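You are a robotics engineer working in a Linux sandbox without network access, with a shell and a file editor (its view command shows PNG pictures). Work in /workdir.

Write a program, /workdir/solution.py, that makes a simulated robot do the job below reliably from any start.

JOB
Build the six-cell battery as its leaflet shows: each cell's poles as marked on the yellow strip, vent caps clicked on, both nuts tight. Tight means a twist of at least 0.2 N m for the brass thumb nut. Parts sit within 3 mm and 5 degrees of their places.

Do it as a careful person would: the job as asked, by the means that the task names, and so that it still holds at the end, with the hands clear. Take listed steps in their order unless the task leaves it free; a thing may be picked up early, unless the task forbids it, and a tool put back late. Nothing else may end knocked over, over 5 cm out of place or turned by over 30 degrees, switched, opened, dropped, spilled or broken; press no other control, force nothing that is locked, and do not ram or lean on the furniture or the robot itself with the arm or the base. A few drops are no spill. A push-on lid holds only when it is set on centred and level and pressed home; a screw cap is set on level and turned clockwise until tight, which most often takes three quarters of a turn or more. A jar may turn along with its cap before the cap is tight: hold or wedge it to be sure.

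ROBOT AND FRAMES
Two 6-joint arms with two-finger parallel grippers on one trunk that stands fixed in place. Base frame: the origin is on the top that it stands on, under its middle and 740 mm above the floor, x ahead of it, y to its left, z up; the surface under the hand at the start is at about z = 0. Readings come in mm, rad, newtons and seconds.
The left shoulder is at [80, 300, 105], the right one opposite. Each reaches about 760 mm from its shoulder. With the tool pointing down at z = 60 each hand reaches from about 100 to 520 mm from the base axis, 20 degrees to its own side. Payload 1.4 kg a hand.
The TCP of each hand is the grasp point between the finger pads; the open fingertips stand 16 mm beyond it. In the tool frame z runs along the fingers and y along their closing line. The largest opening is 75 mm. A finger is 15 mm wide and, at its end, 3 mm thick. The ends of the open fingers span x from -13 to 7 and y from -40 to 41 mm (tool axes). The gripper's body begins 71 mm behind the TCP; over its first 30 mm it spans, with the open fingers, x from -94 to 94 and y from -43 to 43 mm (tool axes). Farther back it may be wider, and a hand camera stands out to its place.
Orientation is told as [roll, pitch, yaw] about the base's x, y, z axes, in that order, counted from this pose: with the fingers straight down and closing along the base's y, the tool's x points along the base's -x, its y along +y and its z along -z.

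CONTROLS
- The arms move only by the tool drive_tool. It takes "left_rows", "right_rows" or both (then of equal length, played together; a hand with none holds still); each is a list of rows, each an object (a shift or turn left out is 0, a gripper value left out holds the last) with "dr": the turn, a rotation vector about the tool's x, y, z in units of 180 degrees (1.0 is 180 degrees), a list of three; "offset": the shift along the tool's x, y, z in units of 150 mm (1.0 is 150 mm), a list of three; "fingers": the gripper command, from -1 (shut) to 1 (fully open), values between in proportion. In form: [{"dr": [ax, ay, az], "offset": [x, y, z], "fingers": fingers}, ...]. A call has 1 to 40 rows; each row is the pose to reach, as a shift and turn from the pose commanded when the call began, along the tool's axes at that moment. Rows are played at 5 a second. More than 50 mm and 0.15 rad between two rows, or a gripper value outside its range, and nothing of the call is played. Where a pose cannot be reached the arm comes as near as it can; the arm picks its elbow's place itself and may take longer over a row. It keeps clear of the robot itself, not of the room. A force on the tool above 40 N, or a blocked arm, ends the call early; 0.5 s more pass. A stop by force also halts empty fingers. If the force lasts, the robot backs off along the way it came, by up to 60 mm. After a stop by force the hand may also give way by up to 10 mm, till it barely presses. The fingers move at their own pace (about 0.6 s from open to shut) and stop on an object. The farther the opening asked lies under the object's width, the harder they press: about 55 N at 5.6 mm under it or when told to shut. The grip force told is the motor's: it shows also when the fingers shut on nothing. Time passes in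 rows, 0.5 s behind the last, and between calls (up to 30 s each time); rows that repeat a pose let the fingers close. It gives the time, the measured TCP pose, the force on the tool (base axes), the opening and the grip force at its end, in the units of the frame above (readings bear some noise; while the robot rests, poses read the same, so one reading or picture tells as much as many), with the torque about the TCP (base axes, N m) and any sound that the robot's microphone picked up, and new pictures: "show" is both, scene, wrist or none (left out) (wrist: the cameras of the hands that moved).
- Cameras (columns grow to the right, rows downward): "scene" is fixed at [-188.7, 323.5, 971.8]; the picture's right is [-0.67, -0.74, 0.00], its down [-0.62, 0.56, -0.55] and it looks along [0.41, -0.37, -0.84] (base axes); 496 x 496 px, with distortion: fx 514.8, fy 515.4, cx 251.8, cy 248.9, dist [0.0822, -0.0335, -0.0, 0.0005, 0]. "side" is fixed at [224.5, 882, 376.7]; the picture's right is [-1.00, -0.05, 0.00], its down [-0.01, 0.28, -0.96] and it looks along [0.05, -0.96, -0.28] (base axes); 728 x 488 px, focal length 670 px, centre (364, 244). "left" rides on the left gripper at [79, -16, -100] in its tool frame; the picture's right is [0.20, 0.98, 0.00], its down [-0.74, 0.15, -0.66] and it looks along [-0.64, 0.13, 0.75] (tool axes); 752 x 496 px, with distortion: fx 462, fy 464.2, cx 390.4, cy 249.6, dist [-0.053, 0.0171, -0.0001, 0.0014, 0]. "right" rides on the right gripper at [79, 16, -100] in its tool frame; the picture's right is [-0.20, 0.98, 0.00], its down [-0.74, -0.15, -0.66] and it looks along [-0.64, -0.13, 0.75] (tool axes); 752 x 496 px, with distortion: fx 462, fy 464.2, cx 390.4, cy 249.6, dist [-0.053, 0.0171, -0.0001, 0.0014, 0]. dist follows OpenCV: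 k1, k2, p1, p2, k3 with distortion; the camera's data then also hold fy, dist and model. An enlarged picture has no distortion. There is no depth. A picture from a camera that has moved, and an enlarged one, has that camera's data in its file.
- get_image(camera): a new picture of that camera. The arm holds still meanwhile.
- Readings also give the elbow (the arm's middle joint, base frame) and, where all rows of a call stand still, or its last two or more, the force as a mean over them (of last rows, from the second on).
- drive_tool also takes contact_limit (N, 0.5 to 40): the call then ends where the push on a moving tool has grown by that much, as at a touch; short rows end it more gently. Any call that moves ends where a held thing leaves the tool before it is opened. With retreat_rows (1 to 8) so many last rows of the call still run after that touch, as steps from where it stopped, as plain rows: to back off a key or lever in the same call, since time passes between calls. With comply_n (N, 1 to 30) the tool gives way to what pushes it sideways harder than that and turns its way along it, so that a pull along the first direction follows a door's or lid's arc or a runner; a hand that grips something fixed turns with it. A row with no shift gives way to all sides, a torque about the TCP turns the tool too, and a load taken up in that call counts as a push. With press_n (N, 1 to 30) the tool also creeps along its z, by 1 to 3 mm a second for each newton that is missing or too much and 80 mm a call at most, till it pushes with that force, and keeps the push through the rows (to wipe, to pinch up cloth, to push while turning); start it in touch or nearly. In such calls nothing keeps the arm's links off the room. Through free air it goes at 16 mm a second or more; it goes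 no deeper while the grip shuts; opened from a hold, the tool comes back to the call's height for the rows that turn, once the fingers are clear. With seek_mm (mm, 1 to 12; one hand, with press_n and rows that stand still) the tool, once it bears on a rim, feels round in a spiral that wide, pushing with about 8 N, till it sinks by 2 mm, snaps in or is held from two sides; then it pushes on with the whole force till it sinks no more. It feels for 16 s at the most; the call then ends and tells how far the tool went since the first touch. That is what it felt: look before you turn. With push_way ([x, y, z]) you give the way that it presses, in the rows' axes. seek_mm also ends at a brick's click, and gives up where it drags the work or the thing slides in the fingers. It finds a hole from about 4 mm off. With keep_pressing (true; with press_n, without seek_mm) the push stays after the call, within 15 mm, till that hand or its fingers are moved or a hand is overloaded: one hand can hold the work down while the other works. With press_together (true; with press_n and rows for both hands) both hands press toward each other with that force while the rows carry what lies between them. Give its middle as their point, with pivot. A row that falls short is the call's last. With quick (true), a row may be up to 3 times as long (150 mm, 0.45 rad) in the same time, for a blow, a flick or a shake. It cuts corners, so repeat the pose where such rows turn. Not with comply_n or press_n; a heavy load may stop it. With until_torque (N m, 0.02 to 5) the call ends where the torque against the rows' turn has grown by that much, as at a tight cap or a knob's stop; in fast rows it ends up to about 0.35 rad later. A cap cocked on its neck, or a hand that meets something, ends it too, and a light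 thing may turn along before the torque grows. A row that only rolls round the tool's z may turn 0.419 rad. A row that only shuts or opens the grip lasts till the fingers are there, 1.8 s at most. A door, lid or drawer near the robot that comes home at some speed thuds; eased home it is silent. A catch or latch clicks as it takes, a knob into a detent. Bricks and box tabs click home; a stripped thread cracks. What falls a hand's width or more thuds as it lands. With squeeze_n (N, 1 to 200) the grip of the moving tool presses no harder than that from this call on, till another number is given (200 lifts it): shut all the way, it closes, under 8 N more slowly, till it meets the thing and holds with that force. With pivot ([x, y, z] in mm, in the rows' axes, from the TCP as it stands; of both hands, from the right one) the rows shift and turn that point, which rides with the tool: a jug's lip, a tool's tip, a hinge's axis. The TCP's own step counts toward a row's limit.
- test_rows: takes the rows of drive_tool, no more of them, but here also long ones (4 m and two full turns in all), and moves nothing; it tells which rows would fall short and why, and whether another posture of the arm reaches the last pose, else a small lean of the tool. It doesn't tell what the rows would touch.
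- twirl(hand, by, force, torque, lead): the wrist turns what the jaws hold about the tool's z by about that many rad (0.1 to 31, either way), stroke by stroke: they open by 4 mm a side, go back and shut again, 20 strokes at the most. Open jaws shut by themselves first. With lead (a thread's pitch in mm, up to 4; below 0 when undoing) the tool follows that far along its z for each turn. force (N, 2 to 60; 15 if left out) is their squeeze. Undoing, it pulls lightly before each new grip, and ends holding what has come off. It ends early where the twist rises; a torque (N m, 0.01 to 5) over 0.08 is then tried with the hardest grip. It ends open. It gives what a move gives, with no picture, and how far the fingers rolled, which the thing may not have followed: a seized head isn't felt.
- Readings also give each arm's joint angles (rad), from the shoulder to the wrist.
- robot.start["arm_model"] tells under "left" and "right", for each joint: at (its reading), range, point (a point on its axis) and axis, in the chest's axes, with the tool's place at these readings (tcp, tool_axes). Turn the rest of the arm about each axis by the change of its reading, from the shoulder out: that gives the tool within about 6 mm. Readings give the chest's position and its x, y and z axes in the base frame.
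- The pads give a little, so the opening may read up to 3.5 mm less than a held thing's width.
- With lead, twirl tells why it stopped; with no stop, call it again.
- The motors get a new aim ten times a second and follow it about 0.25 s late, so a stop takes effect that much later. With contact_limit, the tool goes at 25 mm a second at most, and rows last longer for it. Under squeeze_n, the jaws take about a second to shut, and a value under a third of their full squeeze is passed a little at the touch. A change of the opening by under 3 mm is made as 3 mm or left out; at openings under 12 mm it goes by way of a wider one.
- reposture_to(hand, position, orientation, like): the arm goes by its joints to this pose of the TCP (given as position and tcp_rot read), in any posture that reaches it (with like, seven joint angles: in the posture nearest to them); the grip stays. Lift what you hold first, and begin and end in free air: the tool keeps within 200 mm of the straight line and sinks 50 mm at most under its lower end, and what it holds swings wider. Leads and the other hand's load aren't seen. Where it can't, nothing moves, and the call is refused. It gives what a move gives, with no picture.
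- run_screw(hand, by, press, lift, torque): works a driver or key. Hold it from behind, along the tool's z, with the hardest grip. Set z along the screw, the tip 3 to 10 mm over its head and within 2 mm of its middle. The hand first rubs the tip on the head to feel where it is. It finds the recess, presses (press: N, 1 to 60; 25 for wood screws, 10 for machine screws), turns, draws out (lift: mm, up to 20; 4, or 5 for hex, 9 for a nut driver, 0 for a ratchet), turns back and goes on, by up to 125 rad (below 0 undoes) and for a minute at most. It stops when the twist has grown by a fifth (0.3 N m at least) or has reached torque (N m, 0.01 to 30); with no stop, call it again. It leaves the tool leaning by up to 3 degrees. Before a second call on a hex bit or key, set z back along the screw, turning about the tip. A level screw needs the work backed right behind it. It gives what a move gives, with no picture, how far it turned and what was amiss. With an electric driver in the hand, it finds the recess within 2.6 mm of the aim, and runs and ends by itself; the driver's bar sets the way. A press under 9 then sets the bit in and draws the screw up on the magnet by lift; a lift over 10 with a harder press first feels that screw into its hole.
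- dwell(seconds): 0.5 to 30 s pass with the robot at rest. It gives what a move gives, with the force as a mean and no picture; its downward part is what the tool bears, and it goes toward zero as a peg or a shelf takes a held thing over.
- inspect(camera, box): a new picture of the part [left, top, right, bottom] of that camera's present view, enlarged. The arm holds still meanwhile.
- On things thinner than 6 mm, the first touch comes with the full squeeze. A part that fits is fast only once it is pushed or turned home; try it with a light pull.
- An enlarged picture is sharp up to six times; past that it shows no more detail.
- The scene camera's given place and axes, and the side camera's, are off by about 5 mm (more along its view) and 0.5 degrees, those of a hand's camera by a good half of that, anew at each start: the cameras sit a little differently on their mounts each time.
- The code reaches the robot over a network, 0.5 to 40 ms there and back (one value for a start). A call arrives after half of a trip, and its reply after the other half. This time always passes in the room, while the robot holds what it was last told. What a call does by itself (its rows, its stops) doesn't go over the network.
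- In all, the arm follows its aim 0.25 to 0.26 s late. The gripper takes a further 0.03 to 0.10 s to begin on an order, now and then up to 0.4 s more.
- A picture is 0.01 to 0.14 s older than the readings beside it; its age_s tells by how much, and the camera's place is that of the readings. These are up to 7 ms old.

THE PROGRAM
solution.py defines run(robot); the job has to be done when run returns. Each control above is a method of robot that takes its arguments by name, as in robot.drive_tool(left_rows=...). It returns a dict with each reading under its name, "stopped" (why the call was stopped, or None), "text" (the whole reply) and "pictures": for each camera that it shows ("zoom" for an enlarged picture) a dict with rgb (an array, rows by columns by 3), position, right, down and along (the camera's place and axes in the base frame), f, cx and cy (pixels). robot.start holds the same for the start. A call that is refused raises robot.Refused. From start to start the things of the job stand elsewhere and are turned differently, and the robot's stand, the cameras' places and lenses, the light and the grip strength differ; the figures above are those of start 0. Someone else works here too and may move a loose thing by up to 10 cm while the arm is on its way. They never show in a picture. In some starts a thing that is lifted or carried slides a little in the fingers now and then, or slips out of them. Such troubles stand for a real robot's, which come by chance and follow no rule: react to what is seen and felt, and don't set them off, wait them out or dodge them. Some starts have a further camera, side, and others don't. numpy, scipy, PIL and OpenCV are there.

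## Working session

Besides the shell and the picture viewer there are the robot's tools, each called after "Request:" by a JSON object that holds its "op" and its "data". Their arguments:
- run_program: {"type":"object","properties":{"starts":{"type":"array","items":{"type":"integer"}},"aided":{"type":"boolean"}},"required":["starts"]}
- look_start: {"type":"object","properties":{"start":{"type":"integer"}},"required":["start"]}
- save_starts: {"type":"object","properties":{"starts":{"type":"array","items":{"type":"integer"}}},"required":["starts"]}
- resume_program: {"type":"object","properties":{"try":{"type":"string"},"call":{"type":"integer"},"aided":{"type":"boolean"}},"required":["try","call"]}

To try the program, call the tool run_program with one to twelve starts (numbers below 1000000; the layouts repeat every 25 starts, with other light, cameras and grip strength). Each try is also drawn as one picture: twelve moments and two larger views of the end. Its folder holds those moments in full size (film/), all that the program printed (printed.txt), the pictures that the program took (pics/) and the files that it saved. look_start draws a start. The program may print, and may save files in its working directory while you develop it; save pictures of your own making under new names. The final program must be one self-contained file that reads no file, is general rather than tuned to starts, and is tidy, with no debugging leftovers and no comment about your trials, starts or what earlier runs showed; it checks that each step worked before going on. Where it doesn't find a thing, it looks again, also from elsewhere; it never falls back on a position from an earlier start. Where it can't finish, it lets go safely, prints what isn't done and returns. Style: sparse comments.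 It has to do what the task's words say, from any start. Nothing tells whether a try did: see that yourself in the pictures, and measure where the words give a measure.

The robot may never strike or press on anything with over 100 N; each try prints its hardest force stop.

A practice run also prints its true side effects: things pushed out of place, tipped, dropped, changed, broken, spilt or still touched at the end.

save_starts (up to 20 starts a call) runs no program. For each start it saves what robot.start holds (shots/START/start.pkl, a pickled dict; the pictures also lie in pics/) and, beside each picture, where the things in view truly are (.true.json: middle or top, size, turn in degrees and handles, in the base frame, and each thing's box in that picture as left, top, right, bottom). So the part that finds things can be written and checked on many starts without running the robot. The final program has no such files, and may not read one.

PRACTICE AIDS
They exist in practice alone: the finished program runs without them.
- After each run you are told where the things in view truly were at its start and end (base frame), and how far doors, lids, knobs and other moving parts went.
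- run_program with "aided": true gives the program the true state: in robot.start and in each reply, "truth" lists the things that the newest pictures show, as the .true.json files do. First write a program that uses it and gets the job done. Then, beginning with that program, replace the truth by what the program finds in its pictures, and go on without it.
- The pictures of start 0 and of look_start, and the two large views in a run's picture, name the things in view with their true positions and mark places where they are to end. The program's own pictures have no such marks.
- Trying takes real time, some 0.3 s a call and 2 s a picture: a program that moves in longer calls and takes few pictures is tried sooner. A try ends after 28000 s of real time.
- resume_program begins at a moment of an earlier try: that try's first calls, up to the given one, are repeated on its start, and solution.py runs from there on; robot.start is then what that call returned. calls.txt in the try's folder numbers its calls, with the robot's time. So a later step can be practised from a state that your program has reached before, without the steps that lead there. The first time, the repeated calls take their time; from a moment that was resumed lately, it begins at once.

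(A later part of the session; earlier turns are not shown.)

```bash
cd /workdir; cat src/70_space.py src/80_rig.py
```

```text
# ---------------------------------------------------------------- keeping clear

class Trouble(Exception):
    """A step went wrong; the job can go on from a fresh look."""


def box_gaps(P, boxes):
    d = np.maximum(boxes[:, :3] - P[:, None], P[:, None] - boxes[:, 3:])
    return (norm(np.maximum(d, 0)) + np.minimum(d.max(-1), 0)).min(1)


def ball_gaps(P, middles, radii):
    return (norm(P[:, None] - middles) - radii).min(1)


class Space:
    FAR, MARGINS, UPRIGHT = 40.0, (18, 13, 10, 8, 5), 26 * DEG

    def __init__(self, world, arms):
        self.world, self.arms = world, arms
        Q = np.random.default_rng(1).uniform((-2.2, -0.9, 0.6, 0.3, -0.5, -1.9), (2.2, 0.8, 2.3, 1.45, 0.5, 1.9), (20000, 6))
        T = arms[0].chain.tool(Q)
        lowest = carry(T, np.array([(0, 0, 16), (105, 0, -100), (-90, 0, -60)]))[..., 2].min(1)
        self.perches = Q[(lowest > 165) & (T[:, 2, 3] < 380) & (T[:, 2, 2] < -0.45) & ((T @ camera_mount(1))[:, 2, 2] < -0.55)]

    def gaps(self, arm, Q, opening, load=None, skip=None):
        """Gaps (mm) to the room and to each part, by row of joint angles. load: carried points in the tool's frame."""
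        P, r = arm.balls(Q, opening)
        hand, big = len(r) - 14, np.nonzero(r[:-14] > 12.5)[0]
        own = np.concatenate([P[:, -6:], np.tile(arm.chain.base * (1, 1, 0.3), (len(P), 1, 1))], 1)
        found = [(norm(P[:, :hand, None] - own[:, None]) - r[:hand, None] - np.r_[r[-6:], 45]).min((1, 2)) + 12]
        r = r + 4 * (r > 12.5)
        if load is not None:
            P, r = np.concatenate([P, carry(arm.where(np.atleast_2d(Q)), load)], 1), np.r_[r, np.zeros(load.shape[-2])]
        floor = self.world.floor
        walls = np.minimum(P[..., :2] - floor.lo, floor.hi - P[..., :2]).min(-1) - 8
        clutter = np.maximum(floor.at(floor.apart, P), P[..., 2] - floor.at(floor.height, P) + 99 * (floor.at(floor.height, P) == 0))
        found += [(a - r).min(1) for a in (P[..., 2] + 5 * (r < 5), walls, clutter)]

        def near(lo, hi, Pl, measure):
            gap = np.full(P.shape[:2], self.FAR)
            close = (np.maximum(lo - Pl, Pl - hi).max(-1) < r + self.FAR)
            if close.any():
                gap[close] = measure(Pl[close]) - np.broadcast_to(r, close.shape)[close]
            found.append(gap.min(1))

        other = self.arms[arm is self.arms[0]]
        middles, radii = other.balls(other.rest, other.opening)
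        big = np.r_[0, len(FINGER_BALLS), big, hand:hand + 14]
        for middles, radii in ((middles[0, big], radii[big] + 15), (POLE_BALLS[:, :3], POLE_BALLS[:, 3] + 5)):
            near(middles.min(0) - 60, middles.max(0) + 60, P, lambda Pl: ball_gaps(Pl, middles, radii))
        lo, hi = P.min((0, 1)) - 90, P.max((0, 1)) + 90
        for thing in self.world.things:
            T, shape = thing.where(), thing.shape
            middle, doubt = move(T, shape.middle), 10 * (thing.kind == 'leaflet')
            if thing is not skip and thing is not arm.held and np.maximum(lo - middle, middle - hi).max() < shape.size:
                near(shape.lo - doubt, shape.hi + doubt, move(inv(T), P), lambda Pl: box_gaps(Pl, shape.hull) - doubt)
        return np.minimum(np.array(found).T, self.FAR)

    def route(self, arm, goal):
        """A path of joint angles to the goal, high where it can be, and the speed that its clearance allows."""
        load = arm.held and move(arm.held.T, arm.held.shape.bulk)
        opening, wet = max(arm.opening, arm.width), arm.held and arm.held.kind == 'cell'
        ends = self.gaps(arm, np.array([arm.q, goal]), opening, load).min(1) - 1.5
        lowest = np.array([(0, 0, 16)]) if load is None else load
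        rng, cruise = np.random.default_rng(2), 20 + (POST_TOP if self.world.all('carrier') else STUD_TOP)

        def lifted(q, back, fold):
            return np.clip(q + (0, -back, fold, -0.5 * fold, 0, 0), arm.chain.low + 0.05, arm.chain.high - 0.05)

        def rated(nodes):
            Q = arm.dense(np.array([arm.q, *nodes, goal]), 0.3)
            Q = arm.levelled(Q) if wet else Q
            T, s = arm.where(Q), arm.lengths(Q)
            low = np.maximum(cruise - carry(T, lowest)[..., 2].min(1), 0)
            tipped = np.arccos(np.clip(T[:, 2, :3] @ arm.held.T[:3, 2], -1, 1)) if wet else 0 * s
            if tipped.max() > max(self.UPRIGHT, tipped[0] + 0.01, tipped[-1] + 0.01) or arm.chain.room(Q).min() < min(0.01, arm.chain.room(arm.q)):
                return np.inf, Q, s
            return s[-1] + 20 * tipped.max() + 0.003 * low[1:] @ norm(np.diff(T[:, :2, 3], axis=0)), Q, s

        lifts = [(0.08, 0), (0.18, 0), (0.3, 0), (0.3, 0.25), (0.5, 0.3), (0.8, 0.7)]
        plain = [[]] + [[lifted(arm.q, *a), lifted(goal, *a)] for a in lifts]
        plain += [[lifted(q, *a)] for a in lifts for q in (arm.q, goal, (arm.q + goal) / 2)]
        ways, gaps = [], {}
        for batch, margin in enumerate(self.MARGINS):
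            drawn = [[lifted(arm.q, *rng.uniform(0, 0.25 * batch, 2) * (1, 0.6)) + rng.normal(0, 0.03 * batch, 6),
                      lifted((arm.q + goal) / 2, *rng.uniform(0, 0.3 * batch, 2)) + rng.normal(0, 0.1 * batch, 6),
                      lifted(goal, *rng.uniform(0, 0.25 * batch, 2) * (1, 0.6)) + rng.normal(0, 0.03 * batch, 6)] for _ in range(35)]
            ways += [way for way in map(rated, drawn if batch else plain) if way[0] < np.inf]
            for cost, Q, s in sorted(ways, key=lambda way: way[0]):
                if cost not in gaps:
                    gaps[cost] = self.gaps(arm, Q, opening, load).min(1)
                if (gaps[cost] >= np.minimum(np.minimum(ends[0] + 0.4 * margin * s, ends[1] + 0.4 * margin * (s[-1] - s)), margin)).all():
                    return Q, margin / self.MARGINS[0]
        raise Trouble(f'no free way for the {arm.name} arm')

    def vantages(self, arm, frame, points, weights, facing=None):
        """High postures from which the hand's camera shows these points well, best first, each with what it shows."""
        Q = self.perches[(arm.chain.room(self.perches) > 0.05) & (norm(self.perches[:, None] - arm.perched).min(1) > 0.7)]
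        eyes = arm.where(Q) @ arm.mount.T
        rays = points - eyes[:, None, :3, 3]
        P, far = rays @ eyes[:, :3, :3], norm(rays)
        shows = (P[..., 2] > 80) & (frame.at(frame.clear, frame.pixels(P) * 1.08 - 0.08 * frame.centre) > 0) & (far < 640)
        worth = shows * np.minimum(1, (330 / far) ** 1.5)
        if facing is not None:
            worth *= np.clip(-(rays * facing).sum(-1) / far, 0, 0.7)
        worth = worth @ weights * (1 - 0.04 * abs(Q - arm.q).max(1))
        order = np.argsort(-worth)[:150]
        order = order[(self.gaps(arm, Q[order], arm.opening).min(1) > 35) & (worth[order] > 0)]
        return [(worth[i], Q[i], shows[i]) for i in order[:4]]


# ---------------------------------------------------------------- moving and looking

class Rig:
    JOINT_SETS = (np.arange(1, 64)[:, None] >> np.arange(6)) & 1
    LANDING, LEAST = np.array([2, 2.5, 2.5, 2.5, 2.5, 2.5]) * 1e-3, 0.003

    def __init__(self, robot):
        self.robot, self.belief, self.heard = robot, Belief(), ''
        self.arms = [Arm(self.belief, robot.start, name) for name in ('left', 'right')]
        self.world = World(self.belief)
        self.space = Space(self.world, self.arms)
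        self.frames = {name: View(robot.start['pictures'][name], None) for name in ('scene', 'left', 'right')}
        self.woods = {name: view.wood for name, view in self.frames.items()}
        self.scene = Frame(self.belief, self.frames['scene'].given, spread((6, 6, 10), 0.7))

    def drive(self, arm, C, **options):
        C, self.heard = arm.playable(C), ''
        for rows in np.array_split(C, 1 + (len(C) - 1) // 40):
            try:
                reply = self.robot.drive_tool(**{arm.name + '_rows': arm.rows(rows)}, **options)
            except self.robot.Refused as refusal:
                raise Trouble(f'a move was refused: {refusal}')
            arm.aimed, self.heard = rows[-1], self.heard + reply['text']
            for each in self.arms:
                each.read(reply)
                if reply['stopped']:
                    each.aimed = each.q.copy()
            if reply['stopped']:
                raise Trouble(f'the {arm.name} arm was stopped: {reply["stopped"]}')
        if arm.held and arm.width < arm.gripped - 4:
            raise Trouble(f'the {arm.held.kind} left the fingers')

    def glide(self, arm, Q, speed=1.0, free=True):
        Q = arm.paced(Q, speed)
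        self.drive(arm, arm.commands(np.vstack([Q, Q[-1]])))
        if free:
            arm.learn_friction(Q[-1] - Q[max(len(Q) - 4, 0)])

    def travel(self, arm, goal, speed=1.0, then=np.zeros((0, 6))):
        other = self.arms[arm is self.arms[0]]
        if abs(other.q - other.rest).max() > 0.1:
            rest, arm.rest = arm.rest, arm.q
            try:
                self.travel(other, other.rest)
            finally:
                arm.rest = rest
        Q, allowed = self.space.route(arm, goal)
        self.glide(arm, np.vstack([Q, then]), min(speed, allowed))

    def shut(self, arm, squeeze=200):
        arm.opening = 0.0
        self.drive(arm, [arm.aimed] * (2 + int(arm.width / 25) + 2 * (squeeze < 200)), squeeze_n=squeeze)

    def release(self, arm, opening):
        """Takes all strain off the joints and opens the fingers."""
        self.drive(arm, [arm.q + arm.sag(arm.q)])
        arm.opening = min(opening, 75)
        self.drive(arm, [arm.aimed] * 2)

    def settle(self, arm, goal, point, within, tries=12):
        """Brings a point of the tool to its goal. Joints stick and slip, so as few of them move as will do."""
        push = np.zeros(6)
        for left in range(tries, -1, -1):
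            T, q = arm.where(), arm.q
            miss = np.r_[move(goal, point) - move(T, point), turn_of(goal @ inv(T))] / within
            if norm(miss) < 1 + 0.6 * (1 - left / max(tries, 1)) or not left:
                return norm(miss) < 1.6
            J = adjoint(pose(-T[:3, :3] @ point, T[:3, :3])) @ arm.chain.jacobian(q) / within[:, None]
            Js = J * self.JOINT_SETS[:, None]
            steps = np.linalg.solve(Js.swapaxes(1, 2) @ Js + 30 * np.eye(6), (miss @ Js)[..., None])[..., 0]
            steps = np.sign(steps) * np.maximum(abs(steps), self.LEAST) * self.JOINT_SETS
            steps = np.clip(steps, np.minimum(arm.chain.low + 0.02 - q, 0), np.maximum(arm.chain.high - 0.02 - q, 0))
            step = steps[np.argmin(norm(miss - steps @ J.T) ** 2 + self.JOINT_SETS @ (norm(J.T) * self.LANDING) ** 2)]
            way, rest = np.sign(step), q + arm.sag(q)
            aim = np.where(way, rest + step + way * (arm.band + push), (rest + arm.aimed) / 2)
            aim = np.clip(aim, arm.chain.low + 0.002, arm.chain.high - 0.002)
            self.drive(arm, [aim + way * np.clip(0.009 - abs(step), 0, 1), aim])
            stuck = (way != 0) & (abs(arm.q - q) < 0.0015)
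            push = np.where(stuck, push + 0.003, push * (way == 0))
            arm.learn_friction((arm.q - q) * abs(way))

    def picture(self, name, box=None):
        reply = self.robot.get_image(camera=name) if box is None else self.robot.inspect(camera=name, box=box)
        view = View(reply['pictures'][name if box is None else 'zoom'], self.woods[name], name == 'scene')
        if box is None:
            self.woods[name] = view.wood
        return view

    def hide_robot(self, view, eye, but=None):
        for arm in self.arms:
            if arm is not but:
                P, r = arm.balls(arm.q, arm.width)
                view.hide_balls(move(inv(eye), P[0]), r + 3 + 7 * (r > 12.5))
        view.hide_balls(move(inv(eye), POLE_BALLS[:, :3]), POLE_BALLS[:, 3] + 5)

    def hide_hand(self, view, arm):
        view.hide(np.array([(x, y, 100) for x in (-200, 200) for y in (35.5, 200)], float))
        for side in (-1, 1):
            for piece in FINGER_PIECES:
                view.hide(move(inv(arm.mount.T), (piece + (0, arm.width / 2, 0)) * (1, side, 1)), 3)

    def take_in(self, view, camera, wanted=(), most=7, seek=True):
        """Updates the world by one picture, and returns the parts that fitted."""
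        world = self.world
        good, gone = world.see(view, camera, most, wanted)
        for thing in gone:
            if thing.holder is None and thing.kind != 'leaflet':
                world.forget(thing)
        if seek:
            kinds = [kind for kind in COUNT if kind in world.missing() or (COUNT[kind] > 1 and world.loose(kind))]
            good += world.find(view, camera, kinds)
            world.map(view, camera().T)
            for carrier in world.all('carrier'):
                if carrier.fit:
                    world.read_strip(view, camera().T, carrier)
        return good

    def look(self, arm, *wanted, most=7, seek=True):
        view = self.picture(arm.name)
        self.hide_hand(view, arm)
        self.hide_robot(view, arm.camera().T, arm)
        return self.take_in(view, arm.camera, wanted, most, seek)

    def overlook(self, points, *wanted, detail=1.15, seek=True):
        """Looks at these points through the scene camera, in enlarged parts of about that many pixels a millimetre."""
        frame, good = self.frames['scene'], []
        frame.clear[2:-2, 2:-2] = 1
        self.hide_robot(frame, self.scene.T)
        P = move(inv(self.scene.T), points)
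        uv = frame.pixels(P)
        left = frame.at(frame.clear, uv) > 0
        while left.sum() > len(points) // 100:
            half = frame.size / 2 * min(1, frame.focal[0] / np.median(P[left, 2]) / detail)
            middles = np.clip(np.r_[uv[left][::1 + left.sum() // 300], [uv[left].mean(0)]][::-1], half, frame.size - half)
            inside = (abs(uv - middles[:, None]) < half - 0.1 * half * (abs(middles[:, None] - frame.size / 2) < frame.size / 2 - half - 1)).all(-1) & left
            best = inside.sum(1).argmax()
            if not inside[best].any():
                break
            view = self.picture('scene', [int(v) for v in np.r_[middles[best] - half, middles[best] + half]])
            self.hide_robot(view, self.scene.T)
            good += self.take_in(view, self.scene.guess, wanted, 30, seek)
            left &= ~inside[best]
        return good

    def view_from_above(self, arms, points, weights, facing=None, wanted=()):
        """Takes the best free hand over these points for a look; returns which of them it was to show."""
        options = [(worth * (1 - 0.15 * (abs(arm.q - arm.rest).max() < 0.1)), arm, q, shows) for arm in arms if not arm.held
                   for worth, q, shows in self.space.vantages(arm, self.frames[arm.name], points, weights, facing)]
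        for _, arm, q, shows in sorted(options, key=lambda option: -option[0]):
            try:
                self.space.route(arm, q)
            except Trouble:
                continue
            arm.opening = 40.0
            self.travel(arm, q)
            arm.perched = [q, *arm.perched[:8]]
            self.look(arm, *wanted, most=10)
            return shows
        return np.ones(len(points), bool)

    def wake(self):
        """Lifts both hands clear, and finds how their cameras sit by the fingers in view."""
        for arm in self.arms:
            up = np.clip(arm.chain.solve(pose(25 * Z) @ arm.chain.tool(arm.q))[0], arm.chain.low + 0.03, arm.chain.high - 0.03)
            self.glide(arm, [up, np.r_[up[0], -0.1, 1.45, 1.3, 0, up[5]]])
            for opening, q in ((62.0, np.r_[0, -0.3, 1.6, 1.3, 0, 0]), (40.0, PARK)):
                arm.opening = opening
                self.glide(arm, [q])
                view, guess, blur = self.picture(arm.name), arm.mount.guess().inv(), spread(0.1, 0.05)
                view.clear[412:] = 0
                fit = Fit(view, finger_shape(arm.width), guess.T, self.belief.cov(guess) + blur)
                if fit.score > 0.55:
                    self.belief.learn(guess, fit.shift, fit.info, blur)
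            self.hide_hand(view, arm)
            self.frames[arm.name] = view

    def table(self):
        """Which squares of the table could hold a part."""
        floor = self.world.floor
        reach = np.min([norm(floor.grid[..., :2] - arm.chain.base[:2]) for arm in self.arms], 0)
        return floor.inside(-90) & (reach < 680) & (floor.grid[..., 0] > -50) & (floor.grid[..., 1] < 620)

    def explore(self, done, looks=16):
        """Looks about, from above and through the scene camera, till done() holds."""
        world, floor = self.world, self.world.floor
        tried = np.ones(floor.votes.shape)
        for n in range(looks):
            if done():
                return True
            tall = int('cell' in world.missing())
            apart = np.min([norm(floor.grid - t.where()[:3, 3]) for t in world.shown() if t.kind != 'leaflet'] + [200 + 0 * tried], 0)
            weights = self.table() * tried * np.exp(-1.2 * floor.searched[tall] - np.maximum(apart - 100, 0) / 40)
            weights *= np.where((floor.votes < 0) & (floor.apart < 15), 0.2, 1) * np.where(floor.inside(0), 1, 0.3)
            for thing in world.shown():
                weights[floor.near(thing, 12)] = 0
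            some = np.zeros(tried.shape, bool)
            some[n % 3::3, n // 3 % 3::3] = True
            some &= weights >= max(np.sort(weights[some])[-250], 1e-9)
            shown = np.zeros(some.shape, np.uint8)
            shown[some] = self.view_from_above(self.arms, floor.grid[some] + (10, LID)[tall] * Z, weights[some])
            tried *= np.where(cv2.dilate(shown, np.ones((3, 3))), 0.5, 1)
            if n % 5 == 2 and not done():
                self.overlook(floor.grid[self.table() & (apart < 190) & ((floor.searched[tall] < 1) | (n > 2))])
        return done()

    def survey(self):
        world = self.world
        self.wake()
        view = self.picture('scene')
        self.hide_robot(view, self.scene.T)
        self.take_in(view, self.scene.guess)
        self.overlook(world.floor.grid[self.table()])
        for arm in self.arms:
            seen = {}
            for _ in range(3):
                marks = [(t, move(t.where(), (x, 0, 20))) for t in world.shown() if t.kind != 'leaflet'
                         for x in ((-130, -45, 45, 130) if t.kind == 'carrier' else [0])]
                if marks:
                    weights = np.array([(2 if t.kind in ('cell', 'carrier') else 1) * 0.5 ** seen.get(t, 0) for t, _ in marks])
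                    self.view_from_above([arm], np.array([p for _, p in marks]), weights)
                    seen = {t: seen.get(t, 0) + (t.fit is not None) for t in world.shown()}
        self.explore(lambda: not {'carrier', 'cell'} & set(world.missing()))
```

```bash
cd /workdir; cat src/85_plan.py; cat dev/hooks.py dev/r_res.py dev/r_job.py dev/sum.sh dev/vs.py dev/lib.py
```

```text
# ---------------------------------------------------------------- ways to hold a part

class Grips:
    """The tool's poses in a part's frame: by closing line (degrees, width) and by lean about that line."""

    def __init__(self, kind, lines, turns, tips, clear, top, tilts=(-45, -30, -15, 0, 10, 20, 28, 34, 39, 43)):
        shape, self.clear, self.top, found = SHAPES[kind], clear, top, []
        self.turns = np.array([flat(0, 0, 2 * np.pi * k / turns) for k in range(turns)])
        self.pad = np.array([0.5, 0, 10]) if kind != 'cell' else np.array([-2.0, 0, 2])
        hand = np.vstack([hand_balls(1), hand_balls(-1)])
        for yaw, width in lines:
            for tilt in tilts:
                T = pose(R=spin(2, yaw * DEG) @ spin(1, -tilt * DEG) @ DOWN) @ pose(-self.pad)
                T[2, 3] += tips - move(T, FINGER_LINE)[:, 2].min()
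                if (box_gaps(move(T, hand[:, :3]), shape.hull) > hand[:, 3] + 3).all():
                    found.append((T, width, 0.7 * ((tilt - 5) / 30) ** 2))
        self.poses, self.widths, self.costs = map(np.array, zip(*found))


GRIPS = dict(cell=Grips('cell', [(0, 52), (90, 32), (180, 52), (270, 32)], 1, 68, 38, 120, range(-45, 61, 15)),
             cap=Grips('cap', [(0, 16)], 12, 3.5, 13, 60),
             link=Grips('link', [(0, 14), (90, 24)], 2, 7, 17, 65),
             cover=Grips('cover', [(0, 15)], 2, 21, 20, 70, range(-50, 41, 10)),
             nut=Grips('nut', [(0, 25.6)], 12, 5, 12, 60))


COVER_SEAT = FLOOR + COLLAR + LINK_TOP
NUT_SEAT, THREAD_START, THREAD_PITCH, NUT_OPENING = COVER_SEAT + PLATE, 5.5, 1.0, 42.0
# The height over its place at which a part first meets what takes it. A nut's place is where the thread begins.
ENTRY = dict(cell=RIM - FLOOR, cap=NOZZLE - LID, link=POST_TOP - COLLAR, cover=STUD_TOP - COVER_SEAT,
             nut=STUD_TOP - NUT_SEAT - THREAD_START)


class Place:
    def __init__(self, kind, name, holder, T, pockets=()):
        self.kind, self.name, self.holder, self.T, self.pockets = kind, name, holder, T, pockets
        self.entry, self.part, self.tight = ENTRY[kind] * (holder is not None), None, False

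    def base(self):
        return self.holder.part if isinstance(self.holder, Place) else self.holder

    def where(self):
        T = self.T if self.holder is None else self.base().where() @ self.T
        if self.pockets:
            a, b = (move(p.part.where(), (0, self.T[1, 3] * p.T[1, 1], COLLAR)) for p in self.pockets)
            T = pose((a + b) / 2, square(np.c_[unit(b - a), np.cross(T[:3, 2], unit(b - a)), T[:3, 2]]))
        return T

    def task(self):
        return self.kind, self.where(), self.entry


class Planner:
    TWISTS = np.array([flat(0, 0, a * DEG) for a in range(360, -361, -5)])

    def __init__(self, rig):
        self.arms, self.world, self.space, self.spare = rig.arms, rig.world, rig.space, 8.0

    def rises(self, kind, entry):
        exact = max(entry, GRIPS[kind].clear) + 4
        return np.r_[0, exact / 2, exact, np.linspace(exact, GRIPS[kind].top, 4)[1:]]

    def rate(self, arm, kind, T, entry=0.0, skip=None, held=None):
        """Costs of holding a part at T and lifting it from there, by turn of the part and by grip."""
        grips, rises = GRIPS[kind], self.rises(kind, entry)
        poses, widths = (grips.poses, grips.widths) if held is None else (inv(held)[None], np.array([arm.width]))
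        costs, spare = np.full((len(grips.turns), len(poses)), np.inf), self.spare if held is None else 4
        room = arm.solve(T @ grips.turns[:, None] @ poses)[1]
        s, g = np.nonzero(room > (0.06 if held is None else 0.036))
        if len(s):
            Q, leans = arm.column(T @ grips.turns[s], poses[g], rises)
            ok = (leans[:, 2] == 0) & (leans.max(1) < (24 if kind == 'cell' else 50) * DEG) & (abs(np.diff(Q, axis=1)).max((1, 2)) < 0.8)
            s, g, Q, leans = s[ok], g[ok], Q[ok], leans[ok]
        if len(s):
            load = carry(np.linalg.inv(poses[g]), SHAPES[kind].bulk)[:, None]
            load = np.where((rises > entry + 3)[:, None, None], load, -arm.chain.TIP * 0.8).reshape(Q.size // 6, -1, 3)
            gaps = self.space.gaps(arm, Q.reshape(-1, 6), np.repeat(widths[g] + spare, len(rises)), load, skip)
            gaps = gaps.reshape(len(s), len(rises), -1).min(1)
            cost = 3 * np.exp(-gaps / 5).sum(1) + 6 * np.exp(-arm.chain.room(Q[:, 2]) / 0.06) + 3 * np.exp(-room[s, g] / 0.1)
            cost += leans.max(1) / (15 if kind == 'cell' else 50) / DEG
            costs[s, g] = np.where(gaps.min(1) > spare / 4 - 2, cost, np.inf)
        if kind == 'nut' and entry:
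            costs += sum(np.minimum(np.roll(costs, k, 0), 12) / (1 + k) for k in (1, 2, 3)) / 2
        return costs

    def at_part(self, arm, part):
        return self.rate(arm, part.kind, part.where(), ENTRY[part.kind] * (part.where()[2, 3] > 5), part) + GRIPS[part.kind].costs

    def at_place(self, arm, place, part):
        return self.rate(arm, *place.task(), part, part.T if part is arm.held else None)

    def sweep(self, arm, T, grasp, nut):
        """Joint angles for turning a nut clockwise from +360 to -360 degrees, and which of them the arm can take."""
        Q, room = arm.solve(T @ self.TWISTS @ grasp)
        free = room > 0.05
        if free.any():
            free[free] = self.space.gaps(arm, Q[free], NUT_OPENING, skip=nut).min(1) > 1
        free[1:] &= ~free[:-1] | (abs(np.diff(Q, axis=0)).max(1) < 0.3)
        return Q, free

    def stroke(self, nut, T):
        """The arm, and the tool's poses about a nut at T, for the longest turn that can be made in one grip."""
        grips, ways = GRIPS['nut'], []
        for arm in self.arms:
            for grasp, cost in zip(grips.poses, grips.costs):
                free = self.sweep(arm, T, grasp, nut)[1]
                for a, b in np.nonzero(np.diff(np.r_[0, free, 0]))[0].reshape(-1, 2):
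                    starts = [i for i in range(a, min(b - 5, a + 6)) if self.open_above(arm, T @ self.TWISTS[i], grasp, nut)]
                    if starts:
                        poses = self.TWISTS[starts[0]:min(b, starts[0] + 34)] @ grasp
                        ways.append((len(poses) - 3 * cost + (abs(arm.q - arm.rest).max() > 0.1), arm, poses))
        if not ways:
            raise Trouble('no way to turn a nut')
        return max(ways, key=lambda way: way[0])[1:]

    def open_above(self, arm, T, grasp, nut):
        Q, leans = arm.column(T[None], grasp[None], np.array([0, 12, 24, 45.0]))
        return leans[0, 2] == 0 and np.isfinite(leans).all() and self.space.gaps(arm, Q[0], NUT_OPENING, skip=nut).min() > 1

    def spots(self, part, count):
        """Free places on the table for setting a part down, the handiest first."""
        floor, radius = self.world.floor, norm(part.shape.hi[:2])
        bare = cv2.distanceTransform(np.uint8((floor.votes > 0) | (floor.near(part, 25) & (part.holder is None))), cv2.DIST_L2, 5) * floor.STEP
        P = floor.grid[(bare > min(radius, 35) + 10) & (floor.grid[..., 0] > 110) & floor.inside(100)]
        free = np.min([box_gaps(move(inv(t.where()), P + 3 * Z), t.shape.hull) for t in self.world.shown() if t not in (part,)], 0)
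        reach = np.max([norm(P - arm.chain.base) for arm in self.arms], 0)
        cost = np.where(free > min(radius, 30) + 18, reach / 60 + 40 / np.maximum(free - min(radius, 30), 1) + (free < 60), np.inf)
        rng, found = np.random.default_rng(len(P)), []
        while len(found) < count and np.isfinite(cost).any():
            p = P[cost.argmin()]
            cost[norm(P - p) < 35] = np.inf
            for yaw in (rng.uniform(0, np.pi) + np.arange(4) * np.pi / 4)[:1 if len(GRIPS[part.kind].turns) > 2 else 4]:
                T = flat(*p[:2], yaw)
                gap = min(box_gaps(move(inv(t.where()) @ T, part.shape.bulk), t.shape.hull).min() for t in self.world.shown() if t is not part)
                if gap > 15:
                    found.append(Place(part.kind, 'a free spot', None, T))
        return found

    def ends(self, places):
        return {arm: np.min([self.rate(arm, *place.task()).min(0) for place in places], 0) for arm in self.arms}

    def relay(self, arm, part, first, ends, limit=np.inf):
        """The best spot for setting a part down and taking it anew: the whole cost, the spot, and each grip's cost there."""
        best = limit, None, None
        for spot in self.spots(part, 32):
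            there = self.at_place(arm, spot, part).min(0)
            if (first + there).min() + 5 < best[0]:
                after = min([(self.rate(other, part.kind, spot.T, skip=part).min(0) + GRIPS[part.kind].costs + ends[other]).min()
                             for other in self.arms if np.isfinite(ends[other]).any()] + [60 if part is arm.held else np.inf])
                best = min(best, ((first + there).min() + after + 4 + 3 * part.moves, spot, there), key=lambda way: way[0])
        return best

    def choose(self, parts, places):
        """The next move: its cost, an arm, a part, the places it may go to, and what each grip costs from there on."""
        idle, ends = {arm: 0.7 * (abs(arm.q - arm.rest).max() < 0.1) for arm in self.arms}, self.ends(places)
        picks = {(arm, part): self.at_part(arm, part).min(0) + idle[arm] + 2 * part.failures for arm in self.arms for part in parts}
        arm, part = min(picks, key=lambda key: (picks[key] + ends[key[0]]).min())
        best = (picks[arm, part] + ends[arm]).min(), arm, part, places, ends[arm]
        for arm, part in sorted(picks, key=lambda key: picks[key].min())[:2]:
            if best[0] > 9 and np.isfinite(picks[arm, part]).any():
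                cost, spot, there = self.relay(arm, part, picks[arm, part], ends, best[0])
                best = (cost, arm, part, [spot], there) if spot else best
        return best


# ======== dev hooks
import pickle, time, os, traceback, gzip
np.set_printoptions(precision=2, suppress=True, linewidth=200)
import sys, types, builtins
_m=types.ModuleType('sol'); sys.modules['sol']=_m
for _k,_v in list(globals().items()):
    if isinstance(_v,type) and _v.__module__==__name__: _v.__module__='sol'; setattr(_m,_k,_v)
_f=open('log.txt','w')
def print(*a,**k):
    builtins.print(*a,file=_f,flush=True,**k)
    if str(a[0]).startswith(('Not done','The battery')): builtins.print(str(a[0])[:120])
class D: n=0; t=0; pics=0; save=True; truth=None; verbose=True; t0=time.time(); log=[]; tints=[]
def canvas(v):
    im=np.clip(v.rgb[:,:,::-1],0,255).astype(np.uint8).copy(); im[v.clear==0]=im[v.clear==0]//2+np.uint8([40,0,40]); return im
def draw(im,v,fit,txt):
    if not hasattr(fit,'line'): return
    uv=v.pixels(move(fit.T,fit.line.P))
    for p,h in zip(uv,fit.hit): cv2.circle(im,tuple(int(x) for x in np.round(p*16)),13,(0,255,0) if h>.5 else (255,0,255),-1,cv2.LINE_AA,4)
    cv2.putText(im,txt,tuple(int(x) for x in uv.mean(0)+[10,-10]),0,.5,(255,255,0) if fit.good else (0,0,255),1,cv2.LINE_AA)
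class Spy:
    def __init__(s,r): s.r=r; s.start=r.start; s.Refused=r.Refused
    def __getattr__(s,k):
        f=getattr(s.r,k)
        def g(**kw):
            r=f(**kw); D.n+=1; D.t=r.get('time_s',D.t); D.last=r
            if r.get('truth'): D.truth=r['truth']
            if r.get('stopped'): print('   STOP',D.n,r['stopped'])
            for l in r['text'].split('\n'):
                if 'sound' in l.lower() or 'heard' in l.lower(): print('   SOUND',D.n,l[:150])
            return r
        return g
def wrapm(cls,name):
    def deco(f):
        old=getattr(cls,name); setattr(cls,name,lambda s,*a,**k:f(old,s,*a,**k))
    return deco
FITS={}
@wrapm(World,'fit')
def _(old,s,view,camera,thing,*a):
    f=old(s,view,camera,thing,*a)
    if hasattr(f,'line') and not view.fixed and f.hit.mean()>.6 and f.count>20 and norm(f.T[:3,3])<260:
        uv,n,_=f.line.project(view,f.T); k=np.nonzero(f.hit>.7)[0][::3]; D.tints.append(np.c_[f.line.inner[k],tint(view.at(view.rgb,(uv-2.5*n)[k]))].astype(np.float16))
    if thing not in FITS or f.score>FITS[thing].score or f.good: FITS[thing]=f
    return f
@wrapm(World,'forget')
def _(old,s,t): print('   forget',t.kind,t.where()[:3,3]); return old(s,t)
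@wrapm(World,'enter')
def _(old,s,t): print('   found',t.kind,t.where()[:2,3].round(),'%.0f'%(yaw_of(t.where())/DEG),'%.2f'%t.fit.score,'call',D.n); return old(s,t)
@wrapm(Rig,'take_in')
def _(old,s,view,*a,**k):
    FITS.clear(); r=old(s,view,*a,**k)
    if D.save:
        im=canvas(view)
        for t,f in FITS.items(): draw(im,view,f,'%s %.2f'%(t.kind[:3],f.score))
        cv2.putText(im,str(D.n),(5,20),0,.7,(255,255,255),2); cv2.imwrite('v%04d.jpg'%D.n,im,[1,80])
    if D.verbose: print('   look',D.n,'S' if view.fixed else 'W',' '.join('%s%s%.0f'%(t.kind[:3],'=' if f.good else '!',100*f.score) for t,f in FITS.items()))
    return r
@wrapm(Rig,'drive')
def _(old,s,arm,C,**k):
    q,c=arm.q.copy(),arm.aimed.copy(); b=(arm.band.copy(),arm.sag(arm.q).copy())
    try: return old(s,arm,C,**k)
    finally: D.log.append(dict(n=D.n,t=D.t,arm=arm.name,q0=q,c0=c,C=np.array(C)[-4:],rows=len(C),q=arm.q.copy(),band=b[0],sag=b[1],F=arm.force,Tq=arm.torque,w=arm.width,held=arm.held and arm.held.kind))
@wrapm(Rig,'settle')
def _(old,s,arm,goal,point,within,*a,**k):
    e=lambda:np.r_[move(goal,point)-move(arm.where(),point),turn_of(goal@inv(arm.where()))/DEG]; e0=e(); n=D.n; r=old(s,arm,goal,point,within,*a,**k)
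    if D.verbose: print('   settle',n,D.n-n,e0.round(1),'->',e().round(1),r)
    return r
def dump(obj,name):
    rig=getattr(obj,'rig',obj); r=rig.robot; rig.robot=None
    for v in rig.frames.values(): v.rgb=v.code=None
    try: pickle.dump((obj,D.n),gzip.open(name,"wb",1))
    finally: rig.robot=r
def save_world(rig,robot):
    W=rig.world
    pickle.dump(robot.start.get('truth'),open('truth.pkl','wb'))
    pickle.dump(dict(things=[(t.kind,t.where()) for t in W.shown()],floor=W.floor.__dict__,strip=W.strip,marks=W.marks,arms=[dict(stand=a.stand.T,bend=a.bend.value,mount=a.mount.T) for a in rig.arms]),open('world.pkl','wb'))
def tell(cls,name,fmt):
    @wrapm(cls,name)
    def _(old,s,*a,**k):
        t=time.process_time(); n=D.n
        r=old(s,*a,**k); x=fmt(s,r,*a)
        if x is not None: print('  %s %d-%d %.1fs'%(name,n,D.n,time.process_time()-t),x)
        return r
def tiltof(T): return np.degrees(np.arcsin(np.clip(-T[2,0],-1,1)))
tell(Planner,'choose',lambda s,r,*a:'cost %.1f %s %s at %s -> %s'%(r[0],r[1].name,r[2].kind,r[2].where()[:2,3].round(),[(p.name,*p.where()[:2,3].round().tolist()) if p.holder is None else p.name for p in r[3]]))
tell(Job,'hold',lambda s,r,arm,p:'w %.1f q %s'%(arm.width,arm.q))
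tell(Job,'take',lambda s,r,arm,p,l:'w %.1f in hand %s %s'%(arm.width,p.T[:3,3],p.T[:3,2]))
tell(Job,'insert',lambda s,r,arm,p,pl,seat:'%s %s off %s rel %s F %s q %s'%(pl.name,r,np.array(s.offset(p,seat())),p.where()[:3,3]-seat()[:3,3],arm.force,arm.q))
tell(Job,'check',lambda s,r,arm,p,pl,t:'%s off %s rel %s'%(pl.name,np.array(s.offset(p,pl.where()@t)),(inv(pl.where())@p.where())[:3,3]))
tell(Space,'route',lambda s,r,*a:'margin %.0f'%(r[1]*18) if r[1]<1 else None)
@wrapm(Job,'advance')
def _(old,s,places):
    dump(s,'job%04d.pkl'%D.n); print('ADVANCE',D.n,'t=%.0f'%D.t,'cpu=%.0f'%time.process_time(),[p.name for p in places],'scales',np.array([1000*v.value[0] for v in s.world.scales.values()]).round(1)); return old(s,places)
def resumed(robot,path):
    job,D.n=pickle.load(gzip.open(path)); job.rig.robot=Spy(robot)
    for t in job.world.things: t.shape=SHAPES[t.kind]
    return job
def play(job):
    try:
        try: job.build()
        except Trouble as e: print('Giving up:',e); builtins.print('Giving up:',e)
        job.finish()
    except Exception as e: print(traceback.format_exc()); builtins.print(repr(e))
    print('END',D.n,D.t,'real %.0f'%(time.time()-D.t0)); finish(job)
TQ=[]
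@wrapm(Job,'torque')
def _(old,s,*a):
    r=old(s,*a); TQ.append(r); return r
def _w(s,r,arm,nut,*a):
    t=np.array(TQ); TQ.clear(); return 'torque %.2f h %.2f %s'%(r,nut.T[2,3]-NUT_SEAT,(100*t).round().astype(int))
tell(Job,'wring',_w)
tell(Planner,'stroke',lambda s,r,*a:'%s %d deg tilt %.0f'%(r[0].name,5*len(r[1])-5,tiltof(r[1][0])))
@wrapm(Job,'screw')
def _(old,s,p,l):
    dump(s,'job%04d.pkl'%D.n); print('SCREW',p.name,l,D.n,D.t); return old(s,p,l)
@wrapm(Job,'recover')
def _(old,s):
    dump(s,'job%04d.pkl'%D.n); print('RECOVER',D.n,D.t,[(a.name,a.where()[:3,3].round(),a.width) for a in s.rig.arms if abs(a.q-a.rest).max()>.1]); return old(s)
def finish(job):
    pickle.dump(D.log,open('log.pkl','wb')); dump(job,'end.pkl')
    if D.tints: np.save('tints.npy',np.vstack(D.tints))
@wrapm(Job,'watch')
def _(old,s,arm,part,place):
    r=old(s,arm,part,place)
    if place.holder and part.kind in ('cover','nut'):
        b=place.base().guess(); c=s.belief.cov((b@(inv(b.T)@part.where())).inv()@part.guess()); d=np.sqrt(np.diag(c)); n=nudge_of(inv(place.where())@part.where())
        print('   watch',r,'sd',d[:3],d[3:]/DEG,'rel',n[:3],n[3:]/DEG)
    return r
TQ=[]
@wrapm(Job,'torque')
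def _(old,s,*a):
    r=old(s,*a); TQ.append(r); return r
def _w(s,r,arm,nut,*a):
    t=np.array(TQ); TQ.clear(); return 'torque %.2f h %.2f %s'%(r,nut.T[2,3]-NUT_SEAT,(100*t).round().astype(int))
tell(Job,'wring',_w)
tell(Planner,'stroke',lambda s,r,*a:'%s %d deg tilt %.0f'%(r[0].name,5*len(r[1])-5,tiltof(r[1][0])))
def run(robot):
    job=resumed(robot,'/workdir/runs/021_start4/job0713.pkl')
    try:
        a,b=job.steps[-1]
        for p,l in ((b,None),(a,None),(b,None)):
            dump(job,'job%04d.pkl'%D.n); print('SCREW',p.name,l,D.n,D.t); job.screw(p,l)
        for arm in job.rig.arms: job.rig.travel(arm,PARK)
    except Exception as e: print(traceback.format_exc()); builtins.print(repr(e))
    finish(job)
def run(robot): play(Job(Spy(robot)))
#!/bin/bash
for d in /workdir/runs/$1; do echo "== $(basename $d)"; grep -h "Trying\|Giving\|STOP\|Not done\|The battery\|^END\|Error\|RECOVER\|insert.* False\|heard: [^s]\|not back" $d/log.txt | cut -c1-${2:-170}; done
import sys,glob,cv2
sys.path.insert(0,'/workdir/dev')
from mont import mont
d=glob.glob('/workdir/runs/'+sys.argv[1])[0]; fs=[]
for a in sys.argv[4:]:
    if '-' in a:
        lo,hi=map(int,a.split('-')); fs+=[f for f in sorted(glob.glob(d+'/v*.jpg')) if lo<=int(f[-8:-4])<=hi]
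    else: fs.append(d+'/v%04d.jpg'%int(a))
mont([cv2.imread(f) for f in fs],int(sys.argv[2]),'/workdir/dev/m1.png',float(sys.argv[3]))
import sys,glob,pickle,time,os
sys.path.insert(0,'/workdir/dev')
_upto=os.environ.get('UPTO','99')
for _f in sorted(glob.glob('/workdir/src/*.py')):
    if os.path.basename(_f)[:2]<=_upto: exec(compile(open(_f).read(),_f,'exec'))
from mont import mont
np.set_printoptions(precision=2,suppress=True,linewidth=170)
def ld(f): return pickle.load(open(f,'rb'))
KIND={'blue cell carrier':'carrier','wet cell':'cell','cell link':'link','vent cap':'cap','clear cover':'cover'}
def truth(tr): return [(KIND.get(t['name'],'nut'),flat(*t['centre'][:2],t['yaw']*DEG)) for t in tr]
def canvas(v): 
    im=np.clip(v.rgb[:,:,::-1],0,255).astype(np.uint8).copy(); im[v.clear==0]=im[v.clear==0]//2+np.uint8([60,0,60]); return im
def draw(im,v,fit,txt=None,k=1):
    if not hasattr(fit,'line'): return
    uv=(v.pixels(move(fit.T,fit.line.P))+.5)*k-.5
    for p,h in zip(uv,fit.hit): cv2.circle(im,tuple(np.round(p*16).astype(int)),13,(0,255,0) if h>.5 else (255,0,255),-1,cv2.LINE_AA,4)
    cv2.putText(im,txt or '%.2f'%fit.score,tuple(uv.mean(0).astype(int)+[10,-10]),0,.5,(255,255,0),1,cv2.LINE_AA)
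import types,gzip
_m=types.ModuleType('sol'); sys.modules['sol']=_m; _m.__dict__.update(globals())
def ldz(f):
    try: return pickle.load(gzip.open(f))
    except gzip.BadGzipFile: return ld(f)
```

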